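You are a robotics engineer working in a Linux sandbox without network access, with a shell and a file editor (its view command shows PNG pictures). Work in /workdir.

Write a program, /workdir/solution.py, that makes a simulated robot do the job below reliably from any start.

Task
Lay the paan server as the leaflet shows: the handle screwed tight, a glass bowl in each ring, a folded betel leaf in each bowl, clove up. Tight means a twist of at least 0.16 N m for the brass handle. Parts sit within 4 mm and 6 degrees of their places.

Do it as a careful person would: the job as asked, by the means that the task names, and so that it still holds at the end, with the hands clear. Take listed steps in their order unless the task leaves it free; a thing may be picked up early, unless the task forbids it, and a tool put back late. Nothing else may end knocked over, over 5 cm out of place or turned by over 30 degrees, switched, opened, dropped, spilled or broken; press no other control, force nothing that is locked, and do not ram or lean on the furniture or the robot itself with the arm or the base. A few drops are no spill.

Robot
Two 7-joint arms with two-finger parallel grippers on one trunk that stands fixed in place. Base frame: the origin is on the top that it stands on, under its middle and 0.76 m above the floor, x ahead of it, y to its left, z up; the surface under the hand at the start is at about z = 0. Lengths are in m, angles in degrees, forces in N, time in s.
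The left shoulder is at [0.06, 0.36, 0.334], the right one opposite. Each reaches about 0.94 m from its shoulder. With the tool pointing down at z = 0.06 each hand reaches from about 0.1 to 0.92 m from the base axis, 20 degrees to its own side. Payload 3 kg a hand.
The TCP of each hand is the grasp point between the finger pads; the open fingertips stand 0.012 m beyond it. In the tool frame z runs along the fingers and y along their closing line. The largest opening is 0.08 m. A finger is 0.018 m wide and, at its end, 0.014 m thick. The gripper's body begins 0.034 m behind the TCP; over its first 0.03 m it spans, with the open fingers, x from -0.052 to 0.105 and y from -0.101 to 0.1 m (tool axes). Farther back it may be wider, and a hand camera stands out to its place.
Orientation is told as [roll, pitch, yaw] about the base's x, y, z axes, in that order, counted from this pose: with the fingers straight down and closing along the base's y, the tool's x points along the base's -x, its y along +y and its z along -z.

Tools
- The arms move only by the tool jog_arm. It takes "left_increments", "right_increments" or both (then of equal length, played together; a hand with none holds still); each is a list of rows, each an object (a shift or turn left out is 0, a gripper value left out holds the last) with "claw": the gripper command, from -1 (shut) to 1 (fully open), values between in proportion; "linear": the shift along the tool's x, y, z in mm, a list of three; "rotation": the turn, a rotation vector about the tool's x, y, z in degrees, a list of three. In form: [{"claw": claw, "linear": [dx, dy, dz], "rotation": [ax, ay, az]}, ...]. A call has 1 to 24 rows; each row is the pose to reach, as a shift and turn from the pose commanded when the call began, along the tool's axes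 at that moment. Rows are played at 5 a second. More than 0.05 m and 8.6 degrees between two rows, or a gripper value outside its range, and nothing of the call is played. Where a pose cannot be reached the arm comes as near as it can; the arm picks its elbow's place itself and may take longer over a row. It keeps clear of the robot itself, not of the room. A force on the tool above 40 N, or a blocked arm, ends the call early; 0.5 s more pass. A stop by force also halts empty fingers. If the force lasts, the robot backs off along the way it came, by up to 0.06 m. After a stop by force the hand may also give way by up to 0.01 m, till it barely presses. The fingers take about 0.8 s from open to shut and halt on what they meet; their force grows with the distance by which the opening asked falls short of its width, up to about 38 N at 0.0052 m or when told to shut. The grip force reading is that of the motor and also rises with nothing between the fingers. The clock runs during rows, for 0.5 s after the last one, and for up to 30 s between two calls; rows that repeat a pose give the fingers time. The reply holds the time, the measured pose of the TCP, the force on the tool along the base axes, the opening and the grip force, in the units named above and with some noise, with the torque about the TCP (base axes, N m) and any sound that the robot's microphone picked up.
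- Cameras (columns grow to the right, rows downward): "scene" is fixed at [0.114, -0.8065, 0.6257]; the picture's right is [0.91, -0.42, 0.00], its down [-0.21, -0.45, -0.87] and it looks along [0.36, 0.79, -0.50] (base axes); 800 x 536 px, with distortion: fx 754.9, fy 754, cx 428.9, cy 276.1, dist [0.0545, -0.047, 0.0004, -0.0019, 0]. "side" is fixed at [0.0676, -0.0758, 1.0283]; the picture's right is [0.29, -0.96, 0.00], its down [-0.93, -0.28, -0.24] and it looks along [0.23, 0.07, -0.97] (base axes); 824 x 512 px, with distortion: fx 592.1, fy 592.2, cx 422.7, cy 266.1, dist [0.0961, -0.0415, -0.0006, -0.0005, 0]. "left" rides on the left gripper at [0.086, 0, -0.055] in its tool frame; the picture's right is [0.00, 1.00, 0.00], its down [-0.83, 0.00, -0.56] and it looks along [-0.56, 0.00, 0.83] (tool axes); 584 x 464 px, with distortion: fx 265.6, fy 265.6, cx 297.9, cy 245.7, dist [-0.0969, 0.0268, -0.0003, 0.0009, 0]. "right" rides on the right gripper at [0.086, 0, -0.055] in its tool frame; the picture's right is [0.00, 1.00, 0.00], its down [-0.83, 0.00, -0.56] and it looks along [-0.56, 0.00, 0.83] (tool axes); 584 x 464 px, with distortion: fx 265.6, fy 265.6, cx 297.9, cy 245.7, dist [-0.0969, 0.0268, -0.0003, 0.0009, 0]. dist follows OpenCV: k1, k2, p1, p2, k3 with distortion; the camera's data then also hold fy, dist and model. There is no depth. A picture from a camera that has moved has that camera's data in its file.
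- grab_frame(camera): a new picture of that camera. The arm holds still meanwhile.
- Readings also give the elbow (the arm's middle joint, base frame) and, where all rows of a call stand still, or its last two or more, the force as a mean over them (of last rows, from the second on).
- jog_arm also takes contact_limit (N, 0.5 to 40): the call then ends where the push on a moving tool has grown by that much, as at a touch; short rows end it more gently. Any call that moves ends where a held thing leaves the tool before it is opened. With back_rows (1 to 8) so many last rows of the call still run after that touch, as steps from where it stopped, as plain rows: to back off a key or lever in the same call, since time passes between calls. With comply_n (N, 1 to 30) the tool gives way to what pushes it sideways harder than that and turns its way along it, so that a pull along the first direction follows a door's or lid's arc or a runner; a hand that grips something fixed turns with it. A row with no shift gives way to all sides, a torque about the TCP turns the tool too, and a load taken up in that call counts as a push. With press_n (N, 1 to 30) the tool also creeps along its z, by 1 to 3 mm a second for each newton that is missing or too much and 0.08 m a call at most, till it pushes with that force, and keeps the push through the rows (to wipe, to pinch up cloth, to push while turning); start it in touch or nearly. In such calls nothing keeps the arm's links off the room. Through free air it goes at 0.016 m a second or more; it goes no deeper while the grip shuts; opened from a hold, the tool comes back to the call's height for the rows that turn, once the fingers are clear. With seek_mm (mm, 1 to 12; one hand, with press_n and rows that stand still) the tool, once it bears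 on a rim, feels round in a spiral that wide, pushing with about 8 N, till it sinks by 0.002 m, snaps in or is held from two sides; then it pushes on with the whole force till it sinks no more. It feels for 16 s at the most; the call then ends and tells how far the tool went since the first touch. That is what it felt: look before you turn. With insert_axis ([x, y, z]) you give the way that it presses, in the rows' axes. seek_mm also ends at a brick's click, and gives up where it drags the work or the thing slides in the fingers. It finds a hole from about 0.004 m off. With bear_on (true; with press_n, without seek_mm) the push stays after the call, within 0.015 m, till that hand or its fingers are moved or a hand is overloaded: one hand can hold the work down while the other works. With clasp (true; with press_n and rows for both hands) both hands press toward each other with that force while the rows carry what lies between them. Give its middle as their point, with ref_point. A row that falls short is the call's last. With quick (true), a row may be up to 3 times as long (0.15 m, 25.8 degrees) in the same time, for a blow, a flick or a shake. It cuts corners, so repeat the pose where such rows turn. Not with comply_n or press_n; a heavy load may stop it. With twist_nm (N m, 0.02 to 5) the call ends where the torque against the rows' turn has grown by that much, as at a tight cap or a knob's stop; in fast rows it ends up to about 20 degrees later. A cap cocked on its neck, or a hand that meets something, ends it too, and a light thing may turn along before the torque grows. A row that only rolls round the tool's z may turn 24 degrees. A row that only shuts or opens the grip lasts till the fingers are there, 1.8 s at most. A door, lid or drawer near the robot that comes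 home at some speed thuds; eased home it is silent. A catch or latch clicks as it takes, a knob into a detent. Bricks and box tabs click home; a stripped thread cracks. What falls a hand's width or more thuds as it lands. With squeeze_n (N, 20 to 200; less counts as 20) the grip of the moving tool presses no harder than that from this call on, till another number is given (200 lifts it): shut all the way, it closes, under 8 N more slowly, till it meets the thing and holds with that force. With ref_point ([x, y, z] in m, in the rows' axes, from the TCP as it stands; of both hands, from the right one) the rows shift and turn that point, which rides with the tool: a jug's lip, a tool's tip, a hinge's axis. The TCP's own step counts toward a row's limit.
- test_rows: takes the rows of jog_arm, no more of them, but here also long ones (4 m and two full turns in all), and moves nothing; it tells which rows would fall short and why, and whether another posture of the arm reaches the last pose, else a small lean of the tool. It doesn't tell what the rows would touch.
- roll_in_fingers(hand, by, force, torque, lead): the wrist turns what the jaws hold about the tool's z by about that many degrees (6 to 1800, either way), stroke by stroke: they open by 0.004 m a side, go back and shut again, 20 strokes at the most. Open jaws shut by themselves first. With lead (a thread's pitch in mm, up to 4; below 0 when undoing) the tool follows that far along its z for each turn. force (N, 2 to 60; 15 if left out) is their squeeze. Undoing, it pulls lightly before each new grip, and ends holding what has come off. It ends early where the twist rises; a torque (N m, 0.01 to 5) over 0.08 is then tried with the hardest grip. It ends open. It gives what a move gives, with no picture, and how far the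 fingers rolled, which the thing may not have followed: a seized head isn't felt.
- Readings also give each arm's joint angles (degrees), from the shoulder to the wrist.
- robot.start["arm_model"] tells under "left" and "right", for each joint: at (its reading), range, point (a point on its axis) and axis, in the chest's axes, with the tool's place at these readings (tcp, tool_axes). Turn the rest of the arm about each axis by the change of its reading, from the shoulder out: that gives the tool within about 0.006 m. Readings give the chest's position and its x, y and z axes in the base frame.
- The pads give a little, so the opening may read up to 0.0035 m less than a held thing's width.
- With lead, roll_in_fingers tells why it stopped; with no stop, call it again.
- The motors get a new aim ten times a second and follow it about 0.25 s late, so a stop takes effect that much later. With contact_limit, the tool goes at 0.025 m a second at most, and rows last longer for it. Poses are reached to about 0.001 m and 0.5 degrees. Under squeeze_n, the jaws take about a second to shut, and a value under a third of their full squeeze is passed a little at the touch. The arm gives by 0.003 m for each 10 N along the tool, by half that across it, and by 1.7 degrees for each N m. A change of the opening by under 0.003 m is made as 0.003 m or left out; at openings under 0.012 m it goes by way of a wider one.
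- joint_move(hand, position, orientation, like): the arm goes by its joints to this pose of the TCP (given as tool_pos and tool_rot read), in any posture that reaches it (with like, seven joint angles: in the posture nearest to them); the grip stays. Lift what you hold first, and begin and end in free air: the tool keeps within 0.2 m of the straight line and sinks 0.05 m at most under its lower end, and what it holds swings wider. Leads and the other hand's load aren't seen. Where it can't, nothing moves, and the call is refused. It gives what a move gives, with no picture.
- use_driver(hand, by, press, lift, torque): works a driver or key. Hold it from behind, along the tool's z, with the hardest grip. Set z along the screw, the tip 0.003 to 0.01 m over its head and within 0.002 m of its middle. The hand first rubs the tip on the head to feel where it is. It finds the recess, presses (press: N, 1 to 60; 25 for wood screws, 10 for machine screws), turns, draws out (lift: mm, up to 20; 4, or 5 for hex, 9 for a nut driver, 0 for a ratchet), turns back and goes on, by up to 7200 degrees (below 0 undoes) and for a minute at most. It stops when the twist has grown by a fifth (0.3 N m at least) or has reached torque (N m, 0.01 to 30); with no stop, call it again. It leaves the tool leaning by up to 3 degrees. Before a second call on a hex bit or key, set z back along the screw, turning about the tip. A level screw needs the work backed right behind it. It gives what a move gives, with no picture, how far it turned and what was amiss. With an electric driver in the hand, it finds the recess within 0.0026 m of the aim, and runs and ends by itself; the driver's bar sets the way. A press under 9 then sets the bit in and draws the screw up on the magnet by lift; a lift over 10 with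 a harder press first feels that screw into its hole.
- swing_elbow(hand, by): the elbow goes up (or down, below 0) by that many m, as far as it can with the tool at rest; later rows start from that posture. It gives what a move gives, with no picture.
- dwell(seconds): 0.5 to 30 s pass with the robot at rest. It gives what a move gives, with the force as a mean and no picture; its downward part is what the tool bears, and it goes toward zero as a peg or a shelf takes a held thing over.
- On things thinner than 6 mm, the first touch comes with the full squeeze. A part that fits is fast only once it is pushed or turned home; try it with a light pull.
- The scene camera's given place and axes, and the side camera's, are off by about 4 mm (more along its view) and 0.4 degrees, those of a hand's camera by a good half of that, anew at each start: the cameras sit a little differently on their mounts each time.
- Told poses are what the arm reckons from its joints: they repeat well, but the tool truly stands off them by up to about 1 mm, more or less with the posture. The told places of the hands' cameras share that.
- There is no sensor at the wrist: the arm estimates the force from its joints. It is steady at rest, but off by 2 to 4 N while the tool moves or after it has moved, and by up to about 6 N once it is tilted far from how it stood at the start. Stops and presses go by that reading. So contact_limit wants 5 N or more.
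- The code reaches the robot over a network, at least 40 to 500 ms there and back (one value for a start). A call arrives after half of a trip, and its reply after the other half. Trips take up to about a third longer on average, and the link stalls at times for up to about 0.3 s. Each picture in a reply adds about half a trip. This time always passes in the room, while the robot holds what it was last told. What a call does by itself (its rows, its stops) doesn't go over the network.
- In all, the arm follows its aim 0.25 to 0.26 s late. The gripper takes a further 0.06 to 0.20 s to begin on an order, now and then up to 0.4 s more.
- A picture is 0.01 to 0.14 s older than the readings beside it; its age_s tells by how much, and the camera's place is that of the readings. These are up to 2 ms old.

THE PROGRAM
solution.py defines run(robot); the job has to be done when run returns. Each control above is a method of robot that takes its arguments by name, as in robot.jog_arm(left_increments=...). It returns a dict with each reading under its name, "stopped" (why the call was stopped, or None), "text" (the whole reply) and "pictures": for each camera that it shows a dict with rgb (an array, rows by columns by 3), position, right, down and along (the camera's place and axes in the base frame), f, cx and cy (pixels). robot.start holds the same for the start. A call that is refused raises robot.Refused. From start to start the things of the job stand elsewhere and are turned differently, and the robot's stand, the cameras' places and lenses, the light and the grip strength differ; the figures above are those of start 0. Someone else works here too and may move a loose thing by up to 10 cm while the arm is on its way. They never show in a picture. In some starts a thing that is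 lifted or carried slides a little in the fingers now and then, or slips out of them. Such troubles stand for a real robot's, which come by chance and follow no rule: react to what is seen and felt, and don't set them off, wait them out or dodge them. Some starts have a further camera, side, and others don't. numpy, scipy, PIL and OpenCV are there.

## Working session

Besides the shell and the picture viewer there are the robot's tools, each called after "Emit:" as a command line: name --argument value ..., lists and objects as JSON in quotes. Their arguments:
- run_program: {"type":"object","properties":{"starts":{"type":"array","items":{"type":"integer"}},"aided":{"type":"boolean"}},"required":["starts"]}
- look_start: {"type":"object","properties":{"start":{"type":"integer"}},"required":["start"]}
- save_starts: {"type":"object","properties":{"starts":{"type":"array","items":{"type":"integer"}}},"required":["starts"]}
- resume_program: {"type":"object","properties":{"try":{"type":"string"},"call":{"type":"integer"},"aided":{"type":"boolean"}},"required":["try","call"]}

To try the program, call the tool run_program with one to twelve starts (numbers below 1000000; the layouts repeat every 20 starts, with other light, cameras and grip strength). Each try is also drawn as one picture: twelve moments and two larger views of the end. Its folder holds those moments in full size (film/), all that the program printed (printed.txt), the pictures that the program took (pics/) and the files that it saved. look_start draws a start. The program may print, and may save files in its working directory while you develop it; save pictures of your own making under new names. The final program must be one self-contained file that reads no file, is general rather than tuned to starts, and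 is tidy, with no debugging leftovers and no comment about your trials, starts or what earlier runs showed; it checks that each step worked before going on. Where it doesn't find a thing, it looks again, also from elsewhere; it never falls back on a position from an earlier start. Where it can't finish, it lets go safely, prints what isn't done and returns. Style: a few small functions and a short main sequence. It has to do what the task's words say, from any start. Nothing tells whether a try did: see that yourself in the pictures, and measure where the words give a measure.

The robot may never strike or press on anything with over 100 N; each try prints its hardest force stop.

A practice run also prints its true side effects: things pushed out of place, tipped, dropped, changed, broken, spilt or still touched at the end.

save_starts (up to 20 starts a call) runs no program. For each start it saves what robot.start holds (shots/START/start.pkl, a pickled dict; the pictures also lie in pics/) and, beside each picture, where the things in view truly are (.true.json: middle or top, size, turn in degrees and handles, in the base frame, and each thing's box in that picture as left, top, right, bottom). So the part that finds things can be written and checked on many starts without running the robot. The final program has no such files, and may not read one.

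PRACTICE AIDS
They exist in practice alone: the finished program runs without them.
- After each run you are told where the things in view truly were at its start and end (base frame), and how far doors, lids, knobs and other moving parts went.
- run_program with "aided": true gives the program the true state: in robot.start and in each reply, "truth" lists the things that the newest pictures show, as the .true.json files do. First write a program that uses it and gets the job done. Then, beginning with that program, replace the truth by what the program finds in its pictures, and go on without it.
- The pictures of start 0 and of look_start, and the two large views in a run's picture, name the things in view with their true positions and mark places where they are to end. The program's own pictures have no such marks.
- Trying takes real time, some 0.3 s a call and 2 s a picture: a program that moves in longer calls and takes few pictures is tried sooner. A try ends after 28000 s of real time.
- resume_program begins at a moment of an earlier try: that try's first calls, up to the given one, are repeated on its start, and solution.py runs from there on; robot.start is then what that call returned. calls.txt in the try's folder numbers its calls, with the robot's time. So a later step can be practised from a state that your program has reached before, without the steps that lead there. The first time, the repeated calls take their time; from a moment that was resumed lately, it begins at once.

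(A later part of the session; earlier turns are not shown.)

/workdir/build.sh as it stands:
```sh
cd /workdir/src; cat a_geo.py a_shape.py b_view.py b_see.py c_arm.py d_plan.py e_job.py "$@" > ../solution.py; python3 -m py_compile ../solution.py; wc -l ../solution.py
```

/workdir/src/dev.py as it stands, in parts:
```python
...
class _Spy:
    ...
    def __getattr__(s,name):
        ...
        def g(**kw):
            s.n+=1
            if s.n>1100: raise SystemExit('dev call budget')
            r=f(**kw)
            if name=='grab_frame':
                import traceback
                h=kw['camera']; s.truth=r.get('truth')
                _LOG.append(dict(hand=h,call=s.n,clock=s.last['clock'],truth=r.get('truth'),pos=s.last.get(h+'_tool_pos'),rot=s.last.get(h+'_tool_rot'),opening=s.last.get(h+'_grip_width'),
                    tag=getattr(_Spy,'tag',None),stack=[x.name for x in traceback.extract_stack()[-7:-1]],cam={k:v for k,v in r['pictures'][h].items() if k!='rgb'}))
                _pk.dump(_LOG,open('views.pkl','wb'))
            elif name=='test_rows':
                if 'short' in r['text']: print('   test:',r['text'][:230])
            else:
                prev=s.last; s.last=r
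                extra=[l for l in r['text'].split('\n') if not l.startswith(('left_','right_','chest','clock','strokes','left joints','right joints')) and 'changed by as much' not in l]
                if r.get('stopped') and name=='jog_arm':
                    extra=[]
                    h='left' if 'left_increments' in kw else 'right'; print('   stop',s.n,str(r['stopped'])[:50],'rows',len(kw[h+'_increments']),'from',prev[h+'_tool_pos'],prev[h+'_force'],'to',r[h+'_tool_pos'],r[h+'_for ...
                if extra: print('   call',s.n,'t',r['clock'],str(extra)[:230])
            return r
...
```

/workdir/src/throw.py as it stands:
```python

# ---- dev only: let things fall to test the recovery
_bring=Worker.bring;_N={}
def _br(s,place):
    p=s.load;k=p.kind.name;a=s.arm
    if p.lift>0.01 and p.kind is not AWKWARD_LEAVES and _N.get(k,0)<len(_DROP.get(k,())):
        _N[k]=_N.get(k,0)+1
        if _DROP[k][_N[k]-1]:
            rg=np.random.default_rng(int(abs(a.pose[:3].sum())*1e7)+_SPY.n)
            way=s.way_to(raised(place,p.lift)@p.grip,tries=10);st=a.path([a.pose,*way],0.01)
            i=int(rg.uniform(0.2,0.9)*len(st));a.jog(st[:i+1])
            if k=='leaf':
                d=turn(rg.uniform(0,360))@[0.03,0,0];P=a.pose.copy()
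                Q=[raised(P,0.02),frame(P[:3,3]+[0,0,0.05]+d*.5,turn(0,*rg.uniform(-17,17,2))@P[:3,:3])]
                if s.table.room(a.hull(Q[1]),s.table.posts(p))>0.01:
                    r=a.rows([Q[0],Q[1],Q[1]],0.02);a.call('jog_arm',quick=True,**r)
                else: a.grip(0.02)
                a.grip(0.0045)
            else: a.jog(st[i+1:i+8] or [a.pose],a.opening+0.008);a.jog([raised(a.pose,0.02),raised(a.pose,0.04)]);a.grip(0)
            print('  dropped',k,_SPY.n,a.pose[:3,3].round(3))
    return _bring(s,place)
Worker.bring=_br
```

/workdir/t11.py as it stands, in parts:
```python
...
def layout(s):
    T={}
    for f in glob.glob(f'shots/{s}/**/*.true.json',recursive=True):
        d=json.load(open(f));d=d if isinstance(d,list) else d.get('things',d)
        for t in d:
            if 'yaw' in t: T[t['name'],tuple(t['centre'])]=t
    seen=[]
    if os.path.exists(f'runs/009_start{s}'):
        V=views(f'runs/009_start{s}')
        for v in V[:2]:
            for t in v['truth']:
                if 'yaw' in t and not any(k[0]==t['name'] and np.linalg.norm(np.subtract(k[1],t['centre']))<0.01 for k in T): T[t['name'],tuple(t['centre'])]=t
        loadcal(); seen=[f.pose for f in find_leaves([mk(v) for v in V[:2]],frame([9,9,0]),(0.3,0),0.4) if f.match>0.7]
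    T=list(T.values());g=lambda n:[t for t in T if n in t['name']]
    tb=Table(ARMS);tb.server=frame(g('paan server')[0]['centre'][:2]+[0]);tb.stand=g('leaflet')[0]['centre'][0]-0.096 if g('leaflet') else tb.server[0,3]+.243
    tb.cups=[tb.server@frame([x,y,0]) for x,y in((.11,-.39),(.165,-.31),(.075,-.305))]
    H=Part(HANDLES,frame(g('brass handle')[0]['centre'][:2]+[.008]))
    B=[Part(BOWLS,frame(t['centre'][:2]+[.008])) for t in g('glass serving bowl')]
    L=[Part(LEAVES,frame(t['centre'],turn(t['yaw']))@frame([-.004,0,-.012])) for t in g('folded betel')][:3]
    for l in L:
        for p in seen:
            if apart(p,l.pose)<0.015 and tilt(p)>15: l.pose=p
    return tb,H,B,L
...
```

View /workdir/v/end.png

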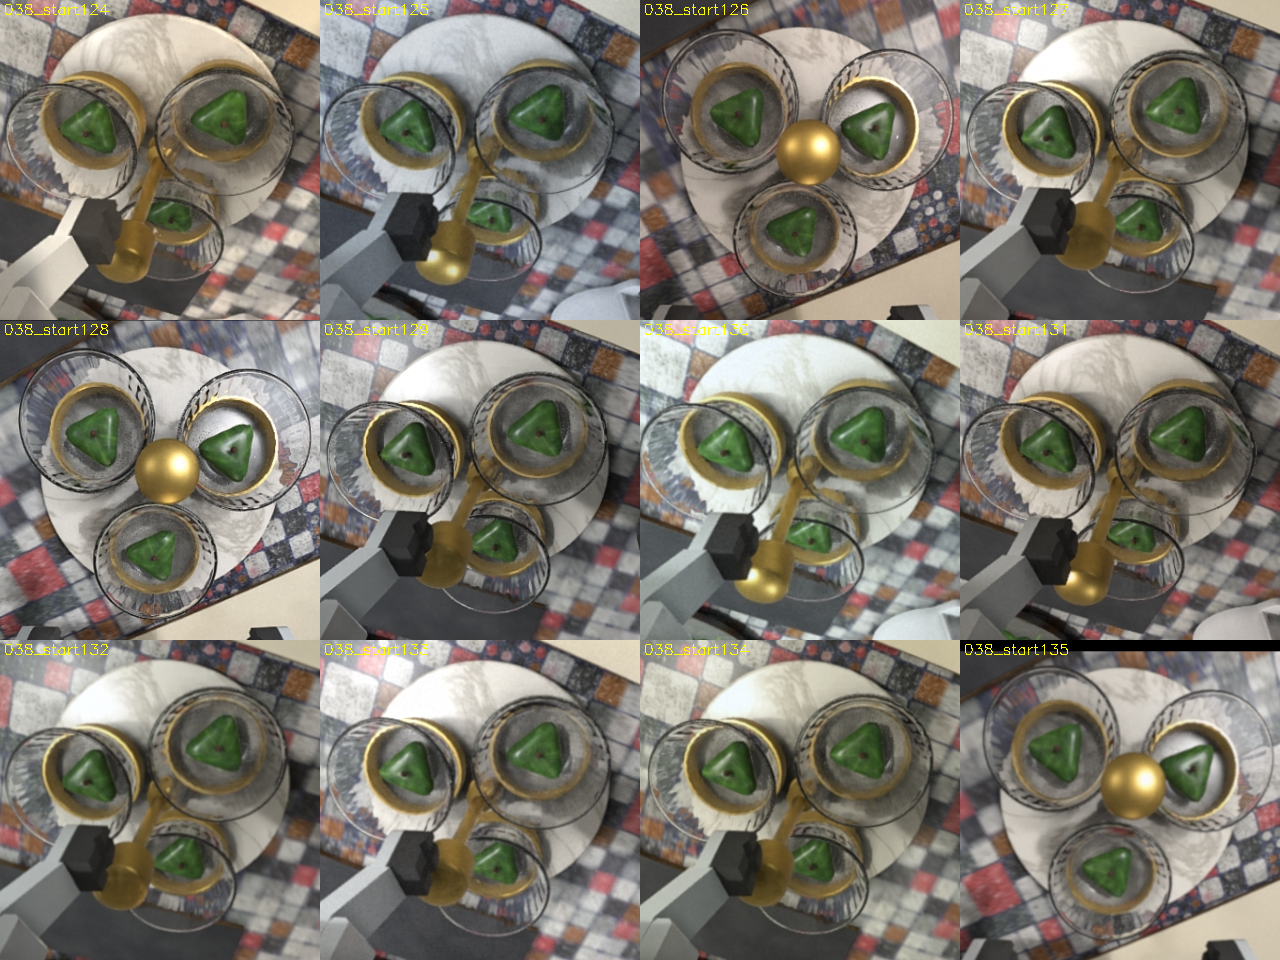

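```bash
cd /workdir && cp solution.py sol_038_dev.py && sh build.sh && cp solution.py sol_038.py && rm -rf src_038 && cp -r src src_038 && sed -i "s/    if os.path.exists(f'runs\/009_start{s}'):/    if False:/" t11.py && for k in 1 2; do OMP_NUM_THREADS=1 timeout 280 python3 t11.py $k; done
```

```text
1377 ../solution.py
0:  hR0.9/0/h59 bR0.2/12/h50 bR0.1/12/h51 bR0.1/12/h51 lL0.7/0/h104 lL0.6/0/h104 lL0.6/0/h104 16s
1:  hR0.0/0/h59 bR0.8/12/h50 bR0.1/12/h51 bR0.5/12/h51 lL1.6/0/h105 lL0.7/0/h105 lL2.7/0/h105 14s
2:  hR0.0/0/h59 bR0.7/12/h50 bR0.2/12/h51 bR0.5/12/h51 lL1.5/0/h104 lL0.8/0/h104 lL0.7/0/h105 15s
3:  hR0.0/0/h59 bR0.4/12/h51 bR0.2/12/h51 bR0.1/12/h51 lR3.3/22/h105 lL0.8/0/h104 lR0.7/0/h105 16s
4:  hL0.2/0/h59 bR0.5/12/h50 bR0.2/12/h51 bR0.1/12/h51 lR3.2/22/h105 lL0.7/0/h104 lL0.7/0/h104 18s
5:  hR0.0/0/h59 bR2.5/12/h131 bR0.2/12/h51 bR1.0/12/h51 lR0.9/0/h104 lR0.5/0/h104 lR0.6/0/h104 24s
6:  hR0.1/0/h59 bR0.2/12/h50 bR0.3/12/h51 bR0.1/12/h51 lL7.6/33/h108 lL0.7/0/h105 lR0.8/0/h105 18s
7:  hR0.4/0/h59 bR0.1/12/h51 bR0.1/12/h51 bR0.1/12/h51 lL2.0/0/h105 lR0.6/0/h104 lR0.8/0/h104 16s
8:  hR0.1/0/h59 bL0.6/12/h50 bR0.1/12/h51 bL0.1/12/h51 lL0.7/0/h105 lL1.1/0/h104 lL0.7/0/h105 15s
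9:  hR0.1/0/h59 bR0.2/12/h51 bR0.2/12/h51 bR0.1/12/h51 lL2.0/0/h105 lR0.6/0/h104 lL0.6/0/h104 16s
10:  hR0.0/0/h59 bR0.5/12/h51 bL0.3/12/h51 bR1.0/12/h51 lR2.7/0/h105 lL0.7/0/h104 lR0.8/0/h105 17s
11:  hR0.1/0/h59 bR0.5/12/h51 bL0.2/12/h51 bR1.0/12/h51 lR3.2/22/h105 lR0.7/0/h105 lR0.5/0/h104 17s
12:  hR0.0/0/h59 bR0.3/12/h50 bR0.1/12/h51 bR0.1/12/h51 lL1.3/0/h105 lL0.6/0/h104 lR0.7/0/h104 15s
13:  hL0.0/0/h59 bR0.8/12/h50 bR0.1/12/h51 bR0.5/12/h51 lL5.1/11/h105 lL0.6/0/h104 lL0.8/0/h104 15s
14:  hR0.3/0/h59 bR1.0/12/h50 bR0.1/12/h51 bR0.5/12/h51 lL3.6/0/h105 lL0.6/0/h104 lL0.6/0/h105 15s
15:  hL0.0/0/h59 bR0.2/12/h50 bL0.1/12/h51 bR0.1/12/h51 lL0.8/0/h104 lL0.8/0/h104 lR0.7/0/h104 16s
16:  hR0.0/0/h59 bR1.3/12/h50 bR0.2/12/h51 bR0.6/12/h51 lR1.1/0/h104 lL0.7/0/h105 lR0.6/0/h104 16s
17:  hR0.0/0/h59 bR1.0/12/h50 bL0.1/12/h51 bL0.1/12/h51 lL0.8/0/h104 lL0.7/0/h105 lL0.9/0/h104 15s
18:  hR0.1/0/h59 bR0.2/12/h50 bR0.2/12/h51 bR0.1/12/h51 lL0.5/0/h105 lL0.7/0/h105 lL0.8/0/h104 16s
19:  hR0.1/0/h59 bR0.4/12/h51 bL0.2/12/h51 bR0.1/12/h51 lR2.8/22/h105 lR0.8/0/h105 lL0.7/0/h105 17s
0:  hL0.0/0/h59 bR0.1/12/h50 bR0.1/12/h51 bR0.1/12/h51 lL0.7/0/h104 lR0.6/0/h105 lR1.0/0/h104 16s
1:  hL0.0/0/h59 bR0.7/12/h50 bR0.1/12/h51 bR0.5/12/h51 lL1.6/0/h105 lL0.7/0/h105 lL0.6/0/h105 13s
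2:  hR0.1/0/h58 bR0.8/12/h50 bR0.1/12/h51 bR0.5/12/h51 lL1.4/0/h104 lL0.7/0/h104 lL0.7/0/h105 15s
3:  hR0.1/0/h59 bR0.5/12/h51 bR0.1/12/h51 bR0.1/12/h51 lR2.7/22/h105 lL0.8/0/h104 lR0.7/0/h105 16s
4:  hR0.1/0/h59 bR0.5/12/h50 bR0.2/12/h51 bR0.1/12/h51 lR3.2/22/h105 lL0.7/0/h104 lL0.7/0/h104 17s
5:  hR0.1/0/h59 bR0.5/12/h51 bL0.2/12/h51 bR1.0/12/h51 lR0.9/0/h104 lL0.6/0/h104 lR0.6/0/h104 17s
6:  hL0.0/0/h59 bR0.2/12/h50 bR0.2/12/h51 bR0.1/12/h51 lL7.6/33/h108 lL0.7/0/h105 lL2.2/0/h104 17s
7:  hR0.0/0/h59 bR0.1/12/h51 bR0.1/12/h51 bR0.1/12/h51 lL2.1/0/h104 lL0.7/0/h105 lR0.8/0/h104 16s
8:  hR0.1/0/h59 bL0.7/12/h50 bR0.2/12/h51 bR0.1/12/h51 lL0.7/0/h105 lL1.1/0/h104 lL0.7/0/h105 15s
9:  hR0.0/0/h59 bR0.2/12/h51 bR0.2/12/h51 bR0.1/12/h51 lL2.1/0/h105 lL0.7/0/h105 lL0.6/0/h104 17s
10:  hR0.0/0/h59 bR0.8/12/h51 bR0.2/12/h51 bR1.0/12/h51 lR1.4/0/h105 lL0.7/0/h104 lR0.8/0/h105 18s
11:  hR0.1/0/h59 bR0.5/12/h51 bR0.2/12/h51 bR1.0/12/h51 lR1.1/0/h104 lR0.5/0/h104 lR0.7/0/h105 17s
12:  hR0.0/0/h59 bR0.3/12/h50 bR0.1/12/h51 bR0.1/12/h51 lL1.3/0/h105 lL0.6/0/h104 lR0.7/0/h104 16s
13:  hR0.1/0/h59 bR1.2/12/h50 bR0.1/12/h51 bR0.5/12/h51 lR9.1/55/h111 lL0.6/0/h104 lR1.0/0/h104 19s
14:  hR0.0/0/h59 bR0.8/12/h51 bR0.1/12/h51 bR0.5/12/h51 lR6.5/55/h151 lL0.6/0/h104 lL0.6/0/h105 18s
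15:  hL0.0/0/h59 bR0.2/12/h50 bR0.1/12/h51 bR0.1/12/h51 lL0.8/0/h104 lL0.8/0/h104 lR0.7/0/h104 15s
16:  hR0.0/0/h59 bR0.1/12/h50 bR0.2/12/h51 bR0.1/12/h51 lR1.5/11/h104 lL0.7/0/h105 lR0.6/0/h104 17s
17:  hR0.0/0/h59 bL0.2/12/h50 bR0.2/12/h51 bR0.1/12/h51 lL0.8/0/h104 lL0.7/0/h105 lL4.0/22/h105 14s
18:  hR0.0/0/h59 bR0.2/12/h50 bR0.2/12/h51 bR0.1/12/h51 lL0.5/0/h105 lL0.7/0/h105 lR0.8/0/h105 16s
19:  hR0.1/0/h59 bR0.8/12/h51 bR0.2/12/h51 bR0.1/12/h51 lR2.8/22/h105 lR0.8/0/h105 lL0.7/0/h105 17s
```

```bash
cd /workdir && cat src/d_leaf.py; echo "_DROP={'leaf':[1,0,1,0,1]}" > src/d_leaf.py; sed -i "s/if s.table.room(a.hull(Q\[1\]),s.table.posts(p))>0.01:/if rg.random()<0.4 and s.table.room(a.hull(Q[1]),s.table.posts(p))>0.01:/; s/rg.uniform(0.2,0.9)/rg.uniform(0.15,0.8)/" src/throw.py; sed -i 's/if s.n>1100/if s.n>1400/' src/dev.py; sh build.sh dev.py throw.py d_leaf.py
```

```text
_DROP={'leaf':[1,0,1,0,1]}
1489 ../solution.py
```

Emit:
run_program --starts '[0,1,3,5,7,9,11,13,15,17]' --aided true

```text
start 0: the program crashed; ended at 720 s after 370 calls; force stops 0; side effects: server paan0 broken; picture: runs/039_start0/film.png
truly, at the start (base frame, m): paan server middle [0.305, 0.005, 0.016], turned -90.0 degrees; glass serving bowl middle [0.237, 0.2, 0.035], turned -90.0 degrees; folded betel leaf middle [0.273, -0.147, 0.02], turned 110.0 degrees; glass serving bowl middle [0.355, 0.2, 0.035], turned -50.0 degrees; folded betel leaf middle [0.344, -0.209, 0.02], turned 120.0 degrees; glass serving bowl middle [0.473, 0.2, 0.035], turned -10.0 degrees; folded betel leaf middle [0.456, -0.121, 0.015], turned 156.0 degrees; brass handle middle [0.47, -0.188, 0.071], turned -90.0 degrees; lid middle [0.6, -0.43, 0.093], turned -102.0 degrees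; honey jar middle [0.6, -0.43, 0.048], turned -102.0 degrees; steel cup of cardamom pods middle [0.415, -0.385, 0.02], turned -90.0 degrees; lid middle [0.56, -0.6, 0.059], turned -12.0 degrees; steel cup of rock sugar middle [0.47, -0.305, 0.02], turned -90.0 degrees; food box middle [0.56, -0.6, 0.03], turned -12.0 degrees; leaflet middle [0.649, -0.016, 0.133], turned -88.0 degrees; steel cup of fennel seeds middle [0.38, -0.3, 0.02], turned -90.0 degrees
truly, at the end (base frame, m): paan server middle [0.305, 0.005, 0.016], turned -90.0 degrees; glass serving bowl middle [0.273, -0.05, 0.043], turned -136.0 degrees; folded betel leaf middle [0.223, 0.01, 0.029], turned -51.0 degrees; glass serving bowl middle [0.367, 0.004, 0.043], turned -64.0 degrees; folded betel leaf middle [0.269, 0.059, 0.033], turned 149.0 degrees; glass serving bowl middle [0.273, 0.058, 0.043], turned 3.0 degrees; folded betel leaf middle [0.525, -0.087, 0.012], turned -127.0 degrees; brass handle middle [0.305, 0.005, 0.082], turned -59.0 degrees; leaf board middle [0.355, -0.188, 0.01], turned -90.0 degrees; bowl board middle [0.355, 0.2, 0.004], turned -90.0 degrees; leaflet middle [0.649, -0.016, 0.133], turned -88.0 degrees; steel cup of fennel seeds middle [0.38, -0.3, 0.02], turned -90.0 degrees; steel cup of rock sugar middle [0.47, -0.305, 0.02], turned -90.0 degrees; napkin middle [0.31, 0.635, 0.002], its own corners [[0.233, 0.703, 0.001], [0.232, 0.697, 0.002], [0.237, 0.698, 0.003], [0.239, 0.7, 0.004]], 27% lying open; fresh betel leaf middle [0.397, 0.366, 0.005], its own corners [[0.359, 0.405, 0.005], [0.345, 0.356, 0.006], [0.402, 0.34, 0.005], [0.416, 0.387, 0.004]], 100% lying open; fresh betel leaf middle [0.399, 0.444, 0.005], its own corners [[0.341, 0.461, 0.004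], [0.356, 0.402, 0.006], [0.412, 0.412, 0.005], [0.395, 0.479, 0.004]], 100% lying open
Setback: the leaf is not in the fingers
Setback: the leaf is not in the fingers
Setback: the leaf is not in the fingers
Setback: the leaf is not in the fingers
dev: same setback again

start 1: the program crashed; ended at 1193 s after 760 calls; force stops 0; side effects: server paan2 broken; picture: runs/039_start1/film.png
truly, at the start (base frame, m): paan server middle [0.255, 0.005, 0.016], turned -90.0 degrees; glass serving bowl middle [0.187, 0.2, 0.035], turned -90.0 degrees; folded betel leaf middle [0.13, -0.153, 0.015], turned 174.0 degrees; glass serving bowl middle [0.305, 0.2, 0.035], turned -50.0 degrees; folded betel leaf middle [0.269, -0.183, 0.02], turned -18.0 degrees; glass serving bowl middle [0.423, 0.2, 0.035], turned -10.0 degrees; folded betel leaf middle [0.344, -0.192, 0.02], turned 29.0 degrees; brass handle middle [0.42, -0.188, 0.071], turned -90.0 degrees; leaflet middle [0.593, -0.03, 0.133], turned -90.0 degrees; lid middle [0.55, -0.43, 0.093], turned -102.0 degrees; steel cup of cardamom pods middle [0.365, -0.385, 0.02], turned -90.0 degrees; steel cup of fennel seeds middle [0.33, -0.3, 0.02], turned -90.0 degrees; glass bowl middle [0.623, 0.257, 0.027], turned -6.0 degrees; steel cup of rock sugar middle [0.42, -0.305, 0.02], turned -90.0 degrees; honey jar middle [0.55, -0.43, 0.048], turned -102.0 degrees; rolled betel leaf piece middle [0.618, 0.276, 0.011], its own corners [[0.605, 0.269, 0.007], [0.604, 0.27, 0.009], [0.629, 0.287, 0.017], [0.631, 0.284, 0.013]], 37% lying open
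truly, at the end (base frame, m): paan server middle [0.255, 0.005, 0.016], turned -90.0 degrees; glass serving bowl middle [0.222, -0.05, 0.043], turned -166.0 degrees; folded betel leaf middle [-0.067, -0.127, 0.012], turned -17.0 degrees; glass serving bowl middle [0.319, 0.004, 0.043], turned -64.0 degrees; folded betel leaf middle [0.228, 0.062, 0.033], turned 29.0 degrees; glass serving bowl middle [0.225, 0.06, 0.043], turned -70.0 degrees; folded betel leaf middle [0.314, 0.008, 0.033], turned 149.0 degrees; brass handle middle [0.255, 0.005, 0.082], turned -49.0 degrees; lid middle [0.51, -0.6, 0.059], turned -12.0 degrees; side plate middle [0.26, -0.585, 0.01], turned -90.0 degrees; napkin middle [0.26, 0.635, 0.002], its own corners [[0.183, 0.703, 0.001], [0.182, 0.697, 0.002], [0.187, 0.698, 0.003], [0.189, 0.7, 0.004]], 27% lying open; water jug middle [0.59, 0.61, 0.105], turned -125.0 degrees; food box middle [0.51, -0.6, 0.03], turned -12.0 degrees; lid middle [0.55, -0.43, 0.093], turned -102.0 degrees; fresh betel leaf middle [0.349, 0.444, 0.005], its own corners [[0.291, 0.461, 0.004], [0.306, 0.402, 0.006], [0.362, 0.412, 0.005], [0.345, 0.479, 0.004]], 100% lying open; steel thali middle [0.32, 0.41, 0.012], turned -90.0 degrees
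Setback: the leaf is not in the fingers
Setback: the left hand finds no place to look from
Setback: the left hand finds no place to look from
Setback: the leaf is not where it was expected
Setback: the leaf is not in the fingers
Setback: a leaf is not in sight
Setback: the left hand finds no place to look from
Setback: the left hand finds no place to look from
dev: same setback again

start 3: the program crashed; ended at 870 s after 434 calls; force stops 0; side effects: none; picture: runs/039_start3/film.png
truly, at the start (base frame, m): paan server middle [0.305, 0.105, 0.016], turned -90.0 degrees; glass serving bowl middle [0.237, 0.3, 0.035], turned -90.0 degrees; folded betel leaf middle [0.214, -0.122, 0.02], turned 50.0 degrees; glass serving bowl middle [0.355, 0.3, 0.035], turned -50.0 degrees; folded betel leaf middle [0.322, -0.044, 0.02], turned 79.0 degrees; glass serving bowl middle [0.473, 0.3, 0.035], turned -10.0 degrees; folded betel leaf middle [0.507, -0.023, 0.016], turned -8.0 degrees; brass handle middle [0.47, -0.088, 0.071], turned -90.0 degrees; lid middle [0.6, -0.33, 0.093], turned -102.0 degrees; leaflet middle [0.648, 0.041, 0.133], turned -92.0 degrees; honey jar middle [0.6, -0.33, 0.048], turned -102.0 degrees; steel cup of rock sugar middle [0.47, -0.205, 0.02], turned -90.0 degrees; steel cup of cardamom pods middle [0.415, -0.285, 0.02], turned -90.0 degrees; steel cup of fennel seeds middle [0.38, -0.2, 0.02], turned -90.0 degrees; glass bowl middle [0.64, 0.348, 0.027], turned 20.0 degrees; folded betel leaf piece middle [0.635, 0.347, 0.011], its own corners [[0.633, 0.332, 0.011], [0.632, 0.333, 0.014], [0.643, 0.362, 0.017], [0.646, 0.363, 0.016]], 52% lying open
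truly, at the end (base frame, m): paan server middle [0.305, 0.105, 0.016], turned -90.0 degrees; glass serving bowl middle [0.271, 0.051, 0.043], turned -165.0 degrees; folded betel leaf middle [0.18, 0.035, 0.013], turned 95.0 degrees; glass serving bowl middle [0.367, 0.104, 0.043], turned -65.0 degrees; folded betel leaf middle [0.27, 0.163, 0.033], turned 150.0 degrees; glass serving bowl middle [0.273, 0.158, 0.043], turned 5.0 degrees; folded betel leaf middle [0.372, 0.107, 0.033], turned 30.0 degrees; brass handle middle [0.305, 0.105, 0.082], turned -60.0 degrees; leaf board middle [0.355, -0.088, 0.01], turned -90.0 degrees; steel cup of fennel seeds middle [0.38, -0.2, 0.02], turned -90.0 degrees; bowl board middle [0.355, 0.3, 0.004], turned -90.0 degrees; side plate middle [0.31, -0.485, 0.01], turned -90.0 degrees; lid middle [0.56, -0.5, 0.059], turned -12.0 degrees; steel cup of rock sugar middle [0.47, -0.205, 0.02], turned -90.0 degrees; food box middle [0.56, -0.5, 0.03], turned -12.0 degrees; steel cup of cardamom pods middle [0.415, -0.285, 0.02], turned -90.0 degrees
Setback: the leaf is not in the fingers
Setback: neither hand can get the leaf to its place
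Setback: neither hand can get the leaf to its place
Setback: the leaf is not in the fingers
Setback: neither hand can get the leaf to its place
Setback: neither hand can get the leaf to its place
dev: same setback again

start 5: the program crashed; ended at 1028 s after 420 calls; force stops 0; side effects: none; picture: runs/039_start5/film.png
truly, at the start (base frame, m): paan server middle [0.305, 0.155, 0.016], turned -90.0 degrees; glass serving bowl middle [0.237, 0.35, 0.035], turned -90.0 degrees; folded betel leaf middle [0.268, -0.064, 0.02], turned -45.0 degrees; glass serving bowl middle [0.355, 0.35, 0.035], turned -50.0 degrees; folded betel leaf middle [0.465, 0.027, 0.017], turned -108.0 degrees; glass serving bowl middle [0.473, 0.35, 0.035], turned -10.0 degrees; folded betel leaf middle [0.393, -0.052, 0.02], turned 150.0 degrees; brass handle middle [0.47, -0.038, 0.071], turned -90.0 degrees; lid middle [0.6, -0.28, 0.093], turned -102.0 degrees; leaflet middle [0.645, 0.136, 0.133], turned -89.0 degrees; steel cup of rock sugar middle [0.47, -0.155, 0.02], turned -90.0 degrees; honey jar middle [0.6, -0.28, 0.048], turned -102.0 degrees; steel cup of cardamom pods middle [0.415, -0.235, 0.02], turned -90.0 degrees; steel cup of fennel seeds middle [0.38, -0.15, 0.02], turned -90.0 degrees; glass bowl middle [0.688, 0.412, 0.027], turned 0.0 degrees; folded betel leaf piece middle [0.683, 0.412, 0.011], its own corners [[0.676, 0.399, 0.011], [0.676, 0.4, 0.014], [0.696, 0.424, 0.017], [0.699, 0.424, 0.016]], 51% lying open
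truly, at the end (base frame, m): paan server middle [0.305, 0.155, 0.016], turned -90.0 degrees; glass serving bowl middle [0.273, 0.1, 0.043], turned 178.0 degrees; folded betel leaf middle [0.22, 0.031, 0.013], turned -44.0 degrees; glass serving bowl middle [0.369, 0.156, 0.043], turned -52.0 degrees; folded betel leaf middle [0.363, 0.159, 0.033], turned 150.0 degrees; glass serving bowl middle [0.275, 0.209, 0.043], turned 125.0 degrees; folded betel leaf middle [0.271, 0.213, 0.033], turned 150.0 degrees; brass handle middle [0.305, 0.155, 0.082], turned -55.0 degrees; leaf board middle [0.355, -0.038, 0.01], turned -90.0 degrees; steel cup of fennel seeds middle [0.38, -0.15, 0.02], turned -90.0 degrees; steel cup of rock sugar middle [0.47, -0.155, 0.02], turned -90.0 degrees; fresh betel leaf middle [0.399, 0.594, 0.005], its own corners [[0.341, 0.611, 0.004], [0.356, 0.552, 0.006], [0.412, 0.562, 0.005], [0.395, 0.629, 0.004]], 100% lying open; steel thali middle [0.37, 0.56, 0.012], turned -90.0 degrees; steel cup of cardamom pods middle [0.415, -0.235, 0.02], turned -90.0 degrees; fresh betel leaf middle [0.321, 0.555, 0.005], its own corners [[0.297, 0.498, 0.004], [0.355, 0.504, 0.005], [0.324, 0.62, 0.004], [0.321, 0.62, 0.004]], 100% lying open; fresh betel leaf middle [0.397, 0.516, 0.005], its own corners [[0.359, 0.555, 0.005], [0.345, 0.506, 0.006], [0.402, 0.49, 0.005], [0.416, 0.537, 0.004]], 100% lying open
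Setback: the leaf is not in the fingers
Setback: neither hand can get the leaf to its place
Setback: neither hand can get the leaf to its place
Setback: the leaf is not in the fingers
Setback: neither hand can get the leaf to its place
Setback: neither hand can get the leaf to its place
dev: same setback again

start 7: the program crashed; ended at 519 s after 415 calls; force stops 0; side effects: none; picture: runs/039_start7/film.png
truly, at the start (base frame, m): paan server middle [0.305, 0.055, 0.016], turned -90.0 degrees; glass serving bowl middle [0.199, 0.244, 0.035], turned -87.0 degrees; folded betel leaf middle [0.242, -0.148, 0.02], turned -65.0 degrees; glass serving bowl middle [0.317, 0.25, 0.035], turned -47.0 degrees; folded betel leaf middle [0.319, -0.133, 0.02], turned -18.0 degrees; glass serving bowl middle [0.434, 0.256, 0.035], turned -7.0 degrees; folded betel leaf middle [0.459, -0.077, 0.018], turned -38.0 degrees; brass handle middle [0.47, -0.138, 0.071], turned -90.0 degrees; lid middle [0.6, -0.38, 0.093], turned -102.0 degrees; leaflet middle [0.638, -0.016, 0.133], turned -91.0 degrees; honey jar middle [0.6, -0.38, 0.048], turned -102.0 degrees; lid middle [0.56, -0.55, 0.059], turned -12.0 degrees; steel cup of cardamom pods middle [0.415, -0.335, 0.02], turned -90.0 degrees; steel cup of rock sugar middle [0.47, -0.255, 0.02], turned -90.0 degrees; food box middle [0.56, -0.55, 0.03], turned -12.0 degrees; steel cup of fennel seeds middle [0.38, -0.25, 0.02], turned -90.0 degrees
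truly, at the end (base frame, m): paan server middle [0.305, 0.055, 0.016], turned -90.0 degrees; glass serving bowl middle [0.273, -0.001, 0.043], turned -102.0 degrees; folded betel leaf middle [0.273, 0.105, 0.033], turned -91.0 degrees; glass serving bowl middle [0.368, 0.053, 0.043], turned -60.0 degrees; folded betel leaf middle [0.319, -0.133, 0.02], turned -18.0 degrees; glass serving bowl middle [0.273, 0.11, 0.043], turned 7.0 degrees; folded betel leaf middle [0.459, -0.077, 0.018], turned -38.0 degrees; brass handle middle [0.305, 0.055, 0.082], turned -57.0 degrees; bowl board middle [0.317, 0.25, 0.004], turned -87.0 degrees; leaf board middle [0.355, -0.138, 0.01], turned -90.0 degrees; fresh betel leaf middle [0.397, 0.416, 0.005], its own corners [[0.359, 0.455, 0.005], [0.345, 0.406, 0.006], [0.402, 0.39, 0.005], [0.416, 0.437, 0.004]], 100% lying open; fresh betel leaf middle [0.321, 0.455, 0.005], its own corners [[0.297, 0.398, 0.004], [0.355, 0.404, 0.005], [0.325, 0.52, 0.004], [0.321, 0.52, 0.004]], 100% lying open; side plate middle [0.31, -0.535, 0.01], turned -90.0 degrees; lid middle [0.56, -0.55, 0.059], turned -12.0 degrees; steel thali middle [0.37, 0.46, 0.012], turned -90.0 degrees; leaflet middle [0.638, -0.016, 0.133], turned -91.0 degrees
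Setback: the leaf is not in the fingers
Setback: the leaf is not where it was expected
Setback: the left hand finds no place to look from
Setback: there is no clear way for the left hand
Setback: there is no clear way for the left hand
Setback: there is no clear way for the left hand
Setback: there is no clear way for the left hand
dev: same setback again

start 9: the program crashed; ended at 1683 s after 778 calls; force stops 0; side effects: server paan2 broken; picture: runs/039_start9/film.png
truly, at the start (base frame, m): paan server middle [0.305, 0.055, 0.016], turned -90.0 degrees; glass serving bowl middle [0.237, 0.25, 0.035], turned -90.0 degrees; folded betel leaf middle [0.242, -0.148, 0.02], turned -65.0 degrees; glass serving bowl middle [0.355, 0.25, 0.035], turned -50.0 degrees; folded betel leaf middle [0.319, -0.133, 0.02], turned -18.0 degrees; glass serving bowl middle [0.473, 0.25, 0.035], turned -10.0 degrees; folded betel leaf middle [0.411, -0.147, 0.02], turned 147.0 degrees; brass handle middle [0.47, -0.138, 0.071], turned -90.0 degrees; lid middle [0.6, -0.38, 0.093], turned -102.0 degrees; steel cup of rock sugar middle [0.47, -0.255, 0.02], turned -90.0 degrees; leaflet middle [0.643, 0.02, 0.133], turned -90.0 degrees; steel cup of cardamom pods middle [0.415, -0.335, 0.02], turned -90.0 degrees; steel cup of fennel seeds middle [0.38, -0.25, 0.02], turned -90.0 degrees; honey jar middle [0.6, -0.38, 0.048], turned -102.0 degrees; glass bowl middle [0.693, 0.301, 0.027], turned -6.0 degrees; folded betel leaf piece middle [0.689, 0.301, 0.011], its own corners [[0.68, 0.289, 0.011], [0.679, 0.29, 0.014], [0.702, 0.312, 0.017], [0.705, 0.311, 0.016]], 52% lying open
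truly, at the end (base frame, m): paan server middle [0.305, 0.055, 0.016], turned -90.0 degrees; glass serving bowl middle [0.286, -0.003, 0.049], turned -138.0 degrees; folded betel leaf middle [0.162, -0.05, 0.009], turned 50.0 degrees; glass serving bowl middle [0.368, 0.053, 0.043], turned -63.0 degrees; folded betel leaf middle [0.276, 0.111, 0.033], turned 30.0 degrees; glass serving bowl middle [0.272, 0.108, 0.043], turned 3.0 degrees; folded betel leaf middle [0.325, -0.163, 0.02], turned -90.0 degrees; brass handle middle [0.305, 0.055, 0.082], turned -59.0 degrees; leaf board middle [0.356, -0.138, 0.01], turned -90.0 degrees; bowl board middle [0.355, 0.25, 0.004], turned -90.0 degrees; steel cup of fennel seeds middle [0.38, -0.25, 0.02], turned -90.0 degrees; steel cup of rock sugar middle [0.47, -0.255, 0.02], turned -90.0 degrees; leaflet middle [0.643, 0.02, 0.133], turned -90.0 degrees; napkin middle [0.31, 0.685, 0.002], its own corners [[0.233, 0.753, 0.001], [0.232, 0.747, 0.002], [0.237, 0.748, 0.003], [0.239, 0.75, 0.004]], 27% lying open; steel cup of cardamom pods middle [0.415, -0.335, 0.02], turned -90.0 degrees; fresh betel leaf middle [0.399, 0.494, 0.005], its own corners [[0.341, 0.511, 0.004], [0.356, 0.452, 0.006], [0.412, 0.462, 0.005], [0.395, 0.529, 0.004]], 100% lying open
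Setback: the leaf is not in the fingers
Setback: neither hand can get the leaf to its place
Setback: neither hand can get the leaf to its place
Setback: the leaf is not in the fingers
Setback: the leaf is not in the fingers
Setback: the leaf is not where it was expected
Setback: the leaf is not where it was expected
Setback: the leaf is not where it was expected
Setback: neither hand can get the leaf to its place
Setback: the leaf is not in the fingers
dev: same setback again

start 11: the program ran to its end; ended at 1087 s after 623 calls; force stops 0; side effects: none; picture: runs/039_start11/film.png
truly, at the start (base frame, m): paan server middle [0.305, 0.155, 0.016], turned -90.0 degrees; glass serving bowl middle [0.237, 0.35, 0.035], turned -90.0 degrees; folded betel leaf middle [0.258, -0.072, 0.02], turned 39.0 degrees; glass serving bowl middle [0.355, 0.35, 0.035], turned -50.0 degrees; folded betel leaf middle [0.321, -0.002, 0.02], turned 97.0 degrees; glass serving bowl middle [0.473, 0.35, 0.035], turned -10.0 degrees; folded betel leaf middle [0.37, -0.07, 0.02], turned 18.0 degrees; brass handle middle [0.47, -0.038, 0.071], turned -90.0 degrees; lid middle [0.6, -0.28, 0.093], turned -102.0 degrees; leaflet middle [0.648, 0.115, 0.133], turned -91.0 degrees; honey jar middle [0.6, -0.28, 0.048], turned -102.0 degrees; glass bowl middle [0.644, 0.399, 0.027], turned 4.0 degrees; folded betel leaf piece middle [0.639, 0.398, 0.011], its own corners [[0.633, 0.385, 0.011], [0.632, 0.386, 0.014], [0.651, 0.411, 0.017], [0.654, 0.411, 0.016]], 52% lying open; pale betel leaf piece middle [0.652, 0.388, 0.005], its own corners [[0.647, 0.382, 0.005], [0.646, 0.385, 0.005], [0.656, 0.395, 0.005], [0.659, 0.393, 0.006]], 100% lying open; dark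 betel leaf piece middle [0.647, 0.4, 0.006], its own corners [[0.639, 0.381, 0.006], [0.627, 0.392, 0.006], [0.649, 0.417, 0.006], [0.665, 0.398, 0.007]], 100% lying open; rolled betel leaf piece middle [0.636, 0.416, 0.011], its own corners [[0.625, 0.407, 0.007], [0.623, 0.408, 0.009], [0.645, 0.429, 0.016], [0.648, 0.427, 0.013]], 37% lying open
truly, at the end (base frame, m): paan server middle [0.305, 0.155, 0.016], turned -90.0 degrees; glass serving bowl middle [0.272, 0.098, 0.043], turned 180.0 degrees; folded betel leaf middle [0.271, 0.204, 0.033], turned -90.0 degrees; glass serving bowl middle [0.367, 0.155, 0.043], turned -49.0 degrees; folded betel leaf middle [0.366, 0.15, 0.033], turned -90.0 degrees; glass serving bowl middle [0.273, 0.209, 0.043], turned 126.0 degrees; folded betel leaf middle [0.275, 0.103, 0.033], turned 31.0 degrees; brass handle middle [0.305, 0.155, 0.082], turned -60.0 degrees; steel thali middle [0.37, 0.56, 0.012], turned -90.0 degrees; fresh betel leaf middle [0.397, 0.516, 0.005], its own corners [[0.359, 0.555, 0.005], [0.345, 0.506, 0.006], [0.402, 0.49, 0.005], [0.416, 0.537, 0.004]], 100% lying open; napkin middle [0.31, 0.785, 0.002], its own corners [[0.233, 0.853, 0.001], [0.232, 0.847, 0.002], [0.237, 0.848, 0.003], [0.239, 0.85, 0.004]], 27% lying open; side plate middle [0.31, -0.435, 0.01], turned -90.0 degrees; lid middle [0.56, -0.45, 0.059], turned -12.0 degrees; steel tumbler middle [0.615, 0.515, 0.049], turned -90.0 degrees; food box middle [0.56, -0.45, 0.03], turned -12.0 degrees; water jug middle [0.64, 0.76, 0.105], turned -125.0 degrees
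Setback: the leaf is not where it was expected
Setback: the leaf is not in the fingers
Setback: the leaf is not in the fingers
Setback: the leaf is not where it was expected
Setback: the leaf is not in the fingers
The server is laid.
END calls 623 pics 111 clock 1087.4 real 1210

start 13: the program ran to its end; ended at 938 s after 551 calls; force stops 0; side effects: none; picture: runs/039_start13/film.png
truly, at the start (base frame, m): paan server middle [0.255, 0.005, 0.016], turned -90.0 degrees; glass serving bowl middle [0.187, 0.2, 0.035], turned -90.0 degrees; folded betel leaf middle [0.14, -0.244, 0.018], turned 49.0 degrees; glass serving bowl middle [0.305, 0.2, 0.035], turned -50.0 degrees; folded betel leaf middle [0.433, -0.048, 0.012], turned 155.0 degrees; glass serving bowl middle [0.423, 0.2, 0.035], turned -10.0 degrees; folded betel leaf middle [0.329, -0.189, 0.02], turned 29.0 degrees; brass handle middle [0.405, -0.185, 0.071], turned -90.0 degrees; leaflet middle [0.603, -0.031, 0.133], turned -90.0 degrees; lid middle [0.55, -0.43, 0.093], turned -102.0 degrees; honey jar middle [0.55, -0.43, 0.048], turned -102.0 degrees; glass bowl middle [0.635, 0.262, 0.027], turned -1.0 degrees; steel cup of cardamom pods middle [0.365, -0.385, 0.02], turned -90.0 degrees; steel cup of rock sugar middle [0.42, -0.305, 0.02], turned -90.0 degrees; pale betel leaf piece middle [0.645, 0.249, 0.005], its own corners [[0.638, 0.246, 0.005], [0.638, 0.249, 0.005], [0.651, 0.254, 0.005], [0.653, 0.252, 0.006]], 100% lying open; folded betel leaf piece middle [0.63, 0.262, 0.011], its own corners [[0.623, 0.25, 0.011], [0.622, 0.251, 0.014], [0.643, 0.274, 0.017], [0.646, 0.273, 0.016]], 52% lying open
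truly, at the end (base frame, m): paan server middle [0.255, 0.005, 0.016], turned -90.0 degrees; glass serving bowl middle [0.223, -0.05, 0.043], turned -133.0 degrees; folded betel leaf middle [0.223, 0.056, 0.033], turned -92.0 degrees; glass serving bowl middle [0.317, 0.004, 0.043], turned -68.0 degrees; folded betel leaf middle [0.225, -0.049, 0.033], turned 29.0 degrees; glass serving bowl middle [0.223, 0.06, 0.043], turned -71.0 degrees; folded betel leaf middle [0.32, 0.007, 0.033], turned 30.0 degrees; brass handle middle [0.255, 0.005, 0.082], turned -49.0 degrees; lid middle [0.51, -0.6, 0.059], turned -12.0 degrees; side plate middle [0.26, -0.585, 0.01], turned -90.0 degrees; food box middle [0.51, -0.6, 0.03], turned -12.0 degrees; lid middle [0.55, -0.43, 0.093], turned -102.0 degrees; fresh betel leaf middle [0.349, 0.444, 0.005], its own corners [[0.291, 0.461, 0.004], [0.306, 0.402, 0.006], [0.362, 0.412, 0.005], [0.345, 0.479, 0.004]], 100% lying open; steel thali middle [0.32, 0.41, 0.012], turned -90.0 degrees; steel cup of cardamom pods middle [0.365, -0.385, 0.02], turned -90.0 degrees; fresh betel leaf middle [0.271, 0.405, 0.005], its own corners [[0.247, 0.348, 0.004], [0.305, 0.354, 0.005], [0.275, 0.47, 0.004], [0.271, 0.47, 0.004]], 100% lying open
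Setback: the right hand did not get there (stopped in row 5 (right hand): the held thing left the tool; the commanded pose is now the measured one)
Setback: the bowl is not in the fingers
Setback: the leaf is not in the fingers
Setback: the leaf is not in the fingers
Setback: the leaf is not in the fingers
The server is laid.
END calls 551 pics 99 clock 937.8 real 1022

start 15: the program ran to its end; ended at 1204 s after 593 calls; force stops 0; side effects: none; picture: runs/039_start15/film.png
truly, at the start (base frame, m): paan server middle [0.305, 0.005, 0.016], turned -90.0 degrees; glass serving bowl middle [0.237, 0.2, 0.035], turned -90.0 degrees; folded betel leaf middle [0.218, -0.174, 0.02], turned 69.0 degrees; glass serving bowl middle [0.355, 0.2, 0.035], turned -50.0 degrees; folded betel leaf middle [0.322, -0.156, 0.02], turned -60.0 degrees; glass serving bowl middle [0.473, 0.2, 0.035], turned -10.0 degrees; folded betel leaf middle [0.49, -0.131, 0.02], turned 104.0 degrees; brass handle middle [0.475, -0.182, 0.071], turned -88.0 degrees; lid middle [0.6, -0.43, 0.093], turned -102.0 degrees; steel cup of cardamom pods middle [0.415, -0.385, 0.02], turned -90.0 degrees; steel cup of rock sugar middle [0.47, -0.305, 0.02], turned -90.0 degrees; honey jar middle [0.6, -0.43, 0.048], turned -102.0 degrees; steel cup of fennel seeds middle [0.38, -0.3, 0.02], turned -90.0 degrees; leaflet middle [0.653, -0.045, 0.133], turned -91.0 degrees; lid middle [0.56, -0.6, 0.059], turned -12.0 degrees; glass bowl middle [0.699, 0.26, 0.027], turned 1.0 degrees
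truly, at the end (base frame, m): paan server middle [0.301, 0.003, 0.016], turned -90.0 degrees; glass serving bowl middle [0.269, -0.053, 0.043], turned -136.0 degrees; folded betel leaf middle [0.273, 0.059, 0.033], turned 31.0 degrees; glass serving bowl middle [0.364, 0.003, 0.043], turned -63.0 degrees; folded betel leaf middle [0.362, 0.004, 0.033], turned 151.0 degrees; glass serving bowl middle [0.268, 0.057, 0.043], turned 5.0 degrees; folded betel leaf middle [0.265, -0.052, 0.033], turned 150.0 degrees; brass handle middle [0.301, 0.003, 0.082], turned -80.0 degrees; side plate middle [0.31, -0.585, 0.01], turned -90.0 degrees; napkin middle [0.31, 0.635, 0.002], its own corners [[0.233, 0.703, 0.001], [0.232, 0.697, 0.002], [0.237, 0.698, 0.003], [0.239, 0.7, 0.004]], 27% lying open; lid middle [0.56, -0.6, 0.059], turned -12.0 degrees; fresh betel leaf middle [0.399, 0.444, 0.005], its own corners [[0.341, 0.461, 0.004], [0.356, 0.402, 0.006], [0.412, 0.412, 0.005], [0.395, 0.479, 0.004]], 100% lying open; food box middle [0.56, -0.6, 0.03], turned -12.0 degrees; water jug middle [0.64, 0.61, 0.105], turned -125.0 degrees; steel thali middle [0.37, 0.41, 0.012], turned -90.0 degrees; lid middle [0.6, -0.43, 0.093], turned -102.0 degrees
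Setback: the handle does not go onto its stud
Setback: the leaf is not in the fingers
Setback: the leaf is not in the fingers
Setback: the leaf is not in the fingers
The server is laid.
END calls 593 pics 98 clock 1203.6 real 1207

start 17: the program crashed; ended at 1190 s after 585 calls; force stops 0; side effects: none; picture: runs/039_start17/film.png
truly, at the start (base frame, m): paan server middle [0.31, -0.046, 0.016], turned -90.0 degrees; glass serving bowl middle [0.237, 0.15, 0.035], turned -90.0 degrees; folded betel leaf middle [0.245, -0.28, 0.02], turned 56.0 degrees; glass serving bowl middle [0.355, 0.15, 0.035], turned -50.0 degrees; folded betel leaf middle [0.319, -0.233, 0.02], turned -18.0 degrees; glass serving bowl middle [0.473, 0.15, 0.035], turned -10.0 degrees; folded betel leaf middle [0.419, -0.246, 0.02], turned 90.0 degrees; brass handle middle [0.47, -0.238, 0.071], turned -90.0 degrees; leaflet middle [0.651, -0.086, 0.133], turned -90.0 degrees; steel cup of cardamom pods middle [0.415, -0.435, 0.02], turned -90.0 degrees; steel cup of fennel seeds middle [0.38, -0.35, 0.02], turned -90.0 degrees; steel cup of rock sugar middle [0.47, -0.355, 0.02], turned -90.0 degrees; lid middle [0.6, -0.48, 0.093], turned -102.0 degrees; leaf board middle [0.355, -0.238, 0.01], turned -90.0 degrees; glass bowl middle [0.663, 0.19, 0.027], turned -5.0 degrees; side plate middle [0.31, -0.635, 0.01], turned -90.0 degrees
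truly, at the end (base frame, m): paan server middle [0.31, -0.046, 0.016], turned -90.0 degrees; glass serving bowl middle [0.279, -0.102, 0.043], turned -91.0 degrees; folded betel leaf middle [0.28, -0.101, 0.03], turned 97.0 degrees; glass serving bowl middle [0.373, -0.045, 0.043], turned -64.0 degrees; folded betel leaf middle [0.278, 0.011, 0.033], turned 30.0 degrees; glass serving bowl middle [0.277, 0.007, 0.043], turned -39.0 degrees; folded betel leaf middle [0.375, -0.042, 0.033], turned 31.0 degrees; brass handle middle [0.31, -0.046, 0.082], turned -52.0 degrees; leaf board middle [0.355, -0.238, 0.01], turned -90.0 degrees; steel cup of fennel seeds middle [0.38, -0.35, 0.02], turned -90.0 degrees; bowl board middle [0.355, 0.15, 0.004], turned -90.0 degrees; steel cup of rock sugar middle [0.47, -0.355, 0.02], turned -90.0 degrees; side plate middle [0.31, -0.635, 0.01], turned -90.0 degrees; lid middle [0.56, -0.65, 0.059], turned -12.0 degrees; leaflet middle [0.651, -0.086, 0.133], turned -90.0 degrees; steel cup of cardamom pods middle [0.415, -0.435, 0.02], turned -90.0 degrees
Setback: the leaf is not in the fingers
Setback: the leaf is not in the fingers
Setback: the leaf is not where it was expected
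Setback: neither hand can get the leaf to its place
Setback: neither hand can get the leaf to its place
Setback: neither hand can get the leaf to its place
Setback: neither hand can get the leaf to its place
dev: same setback again
```

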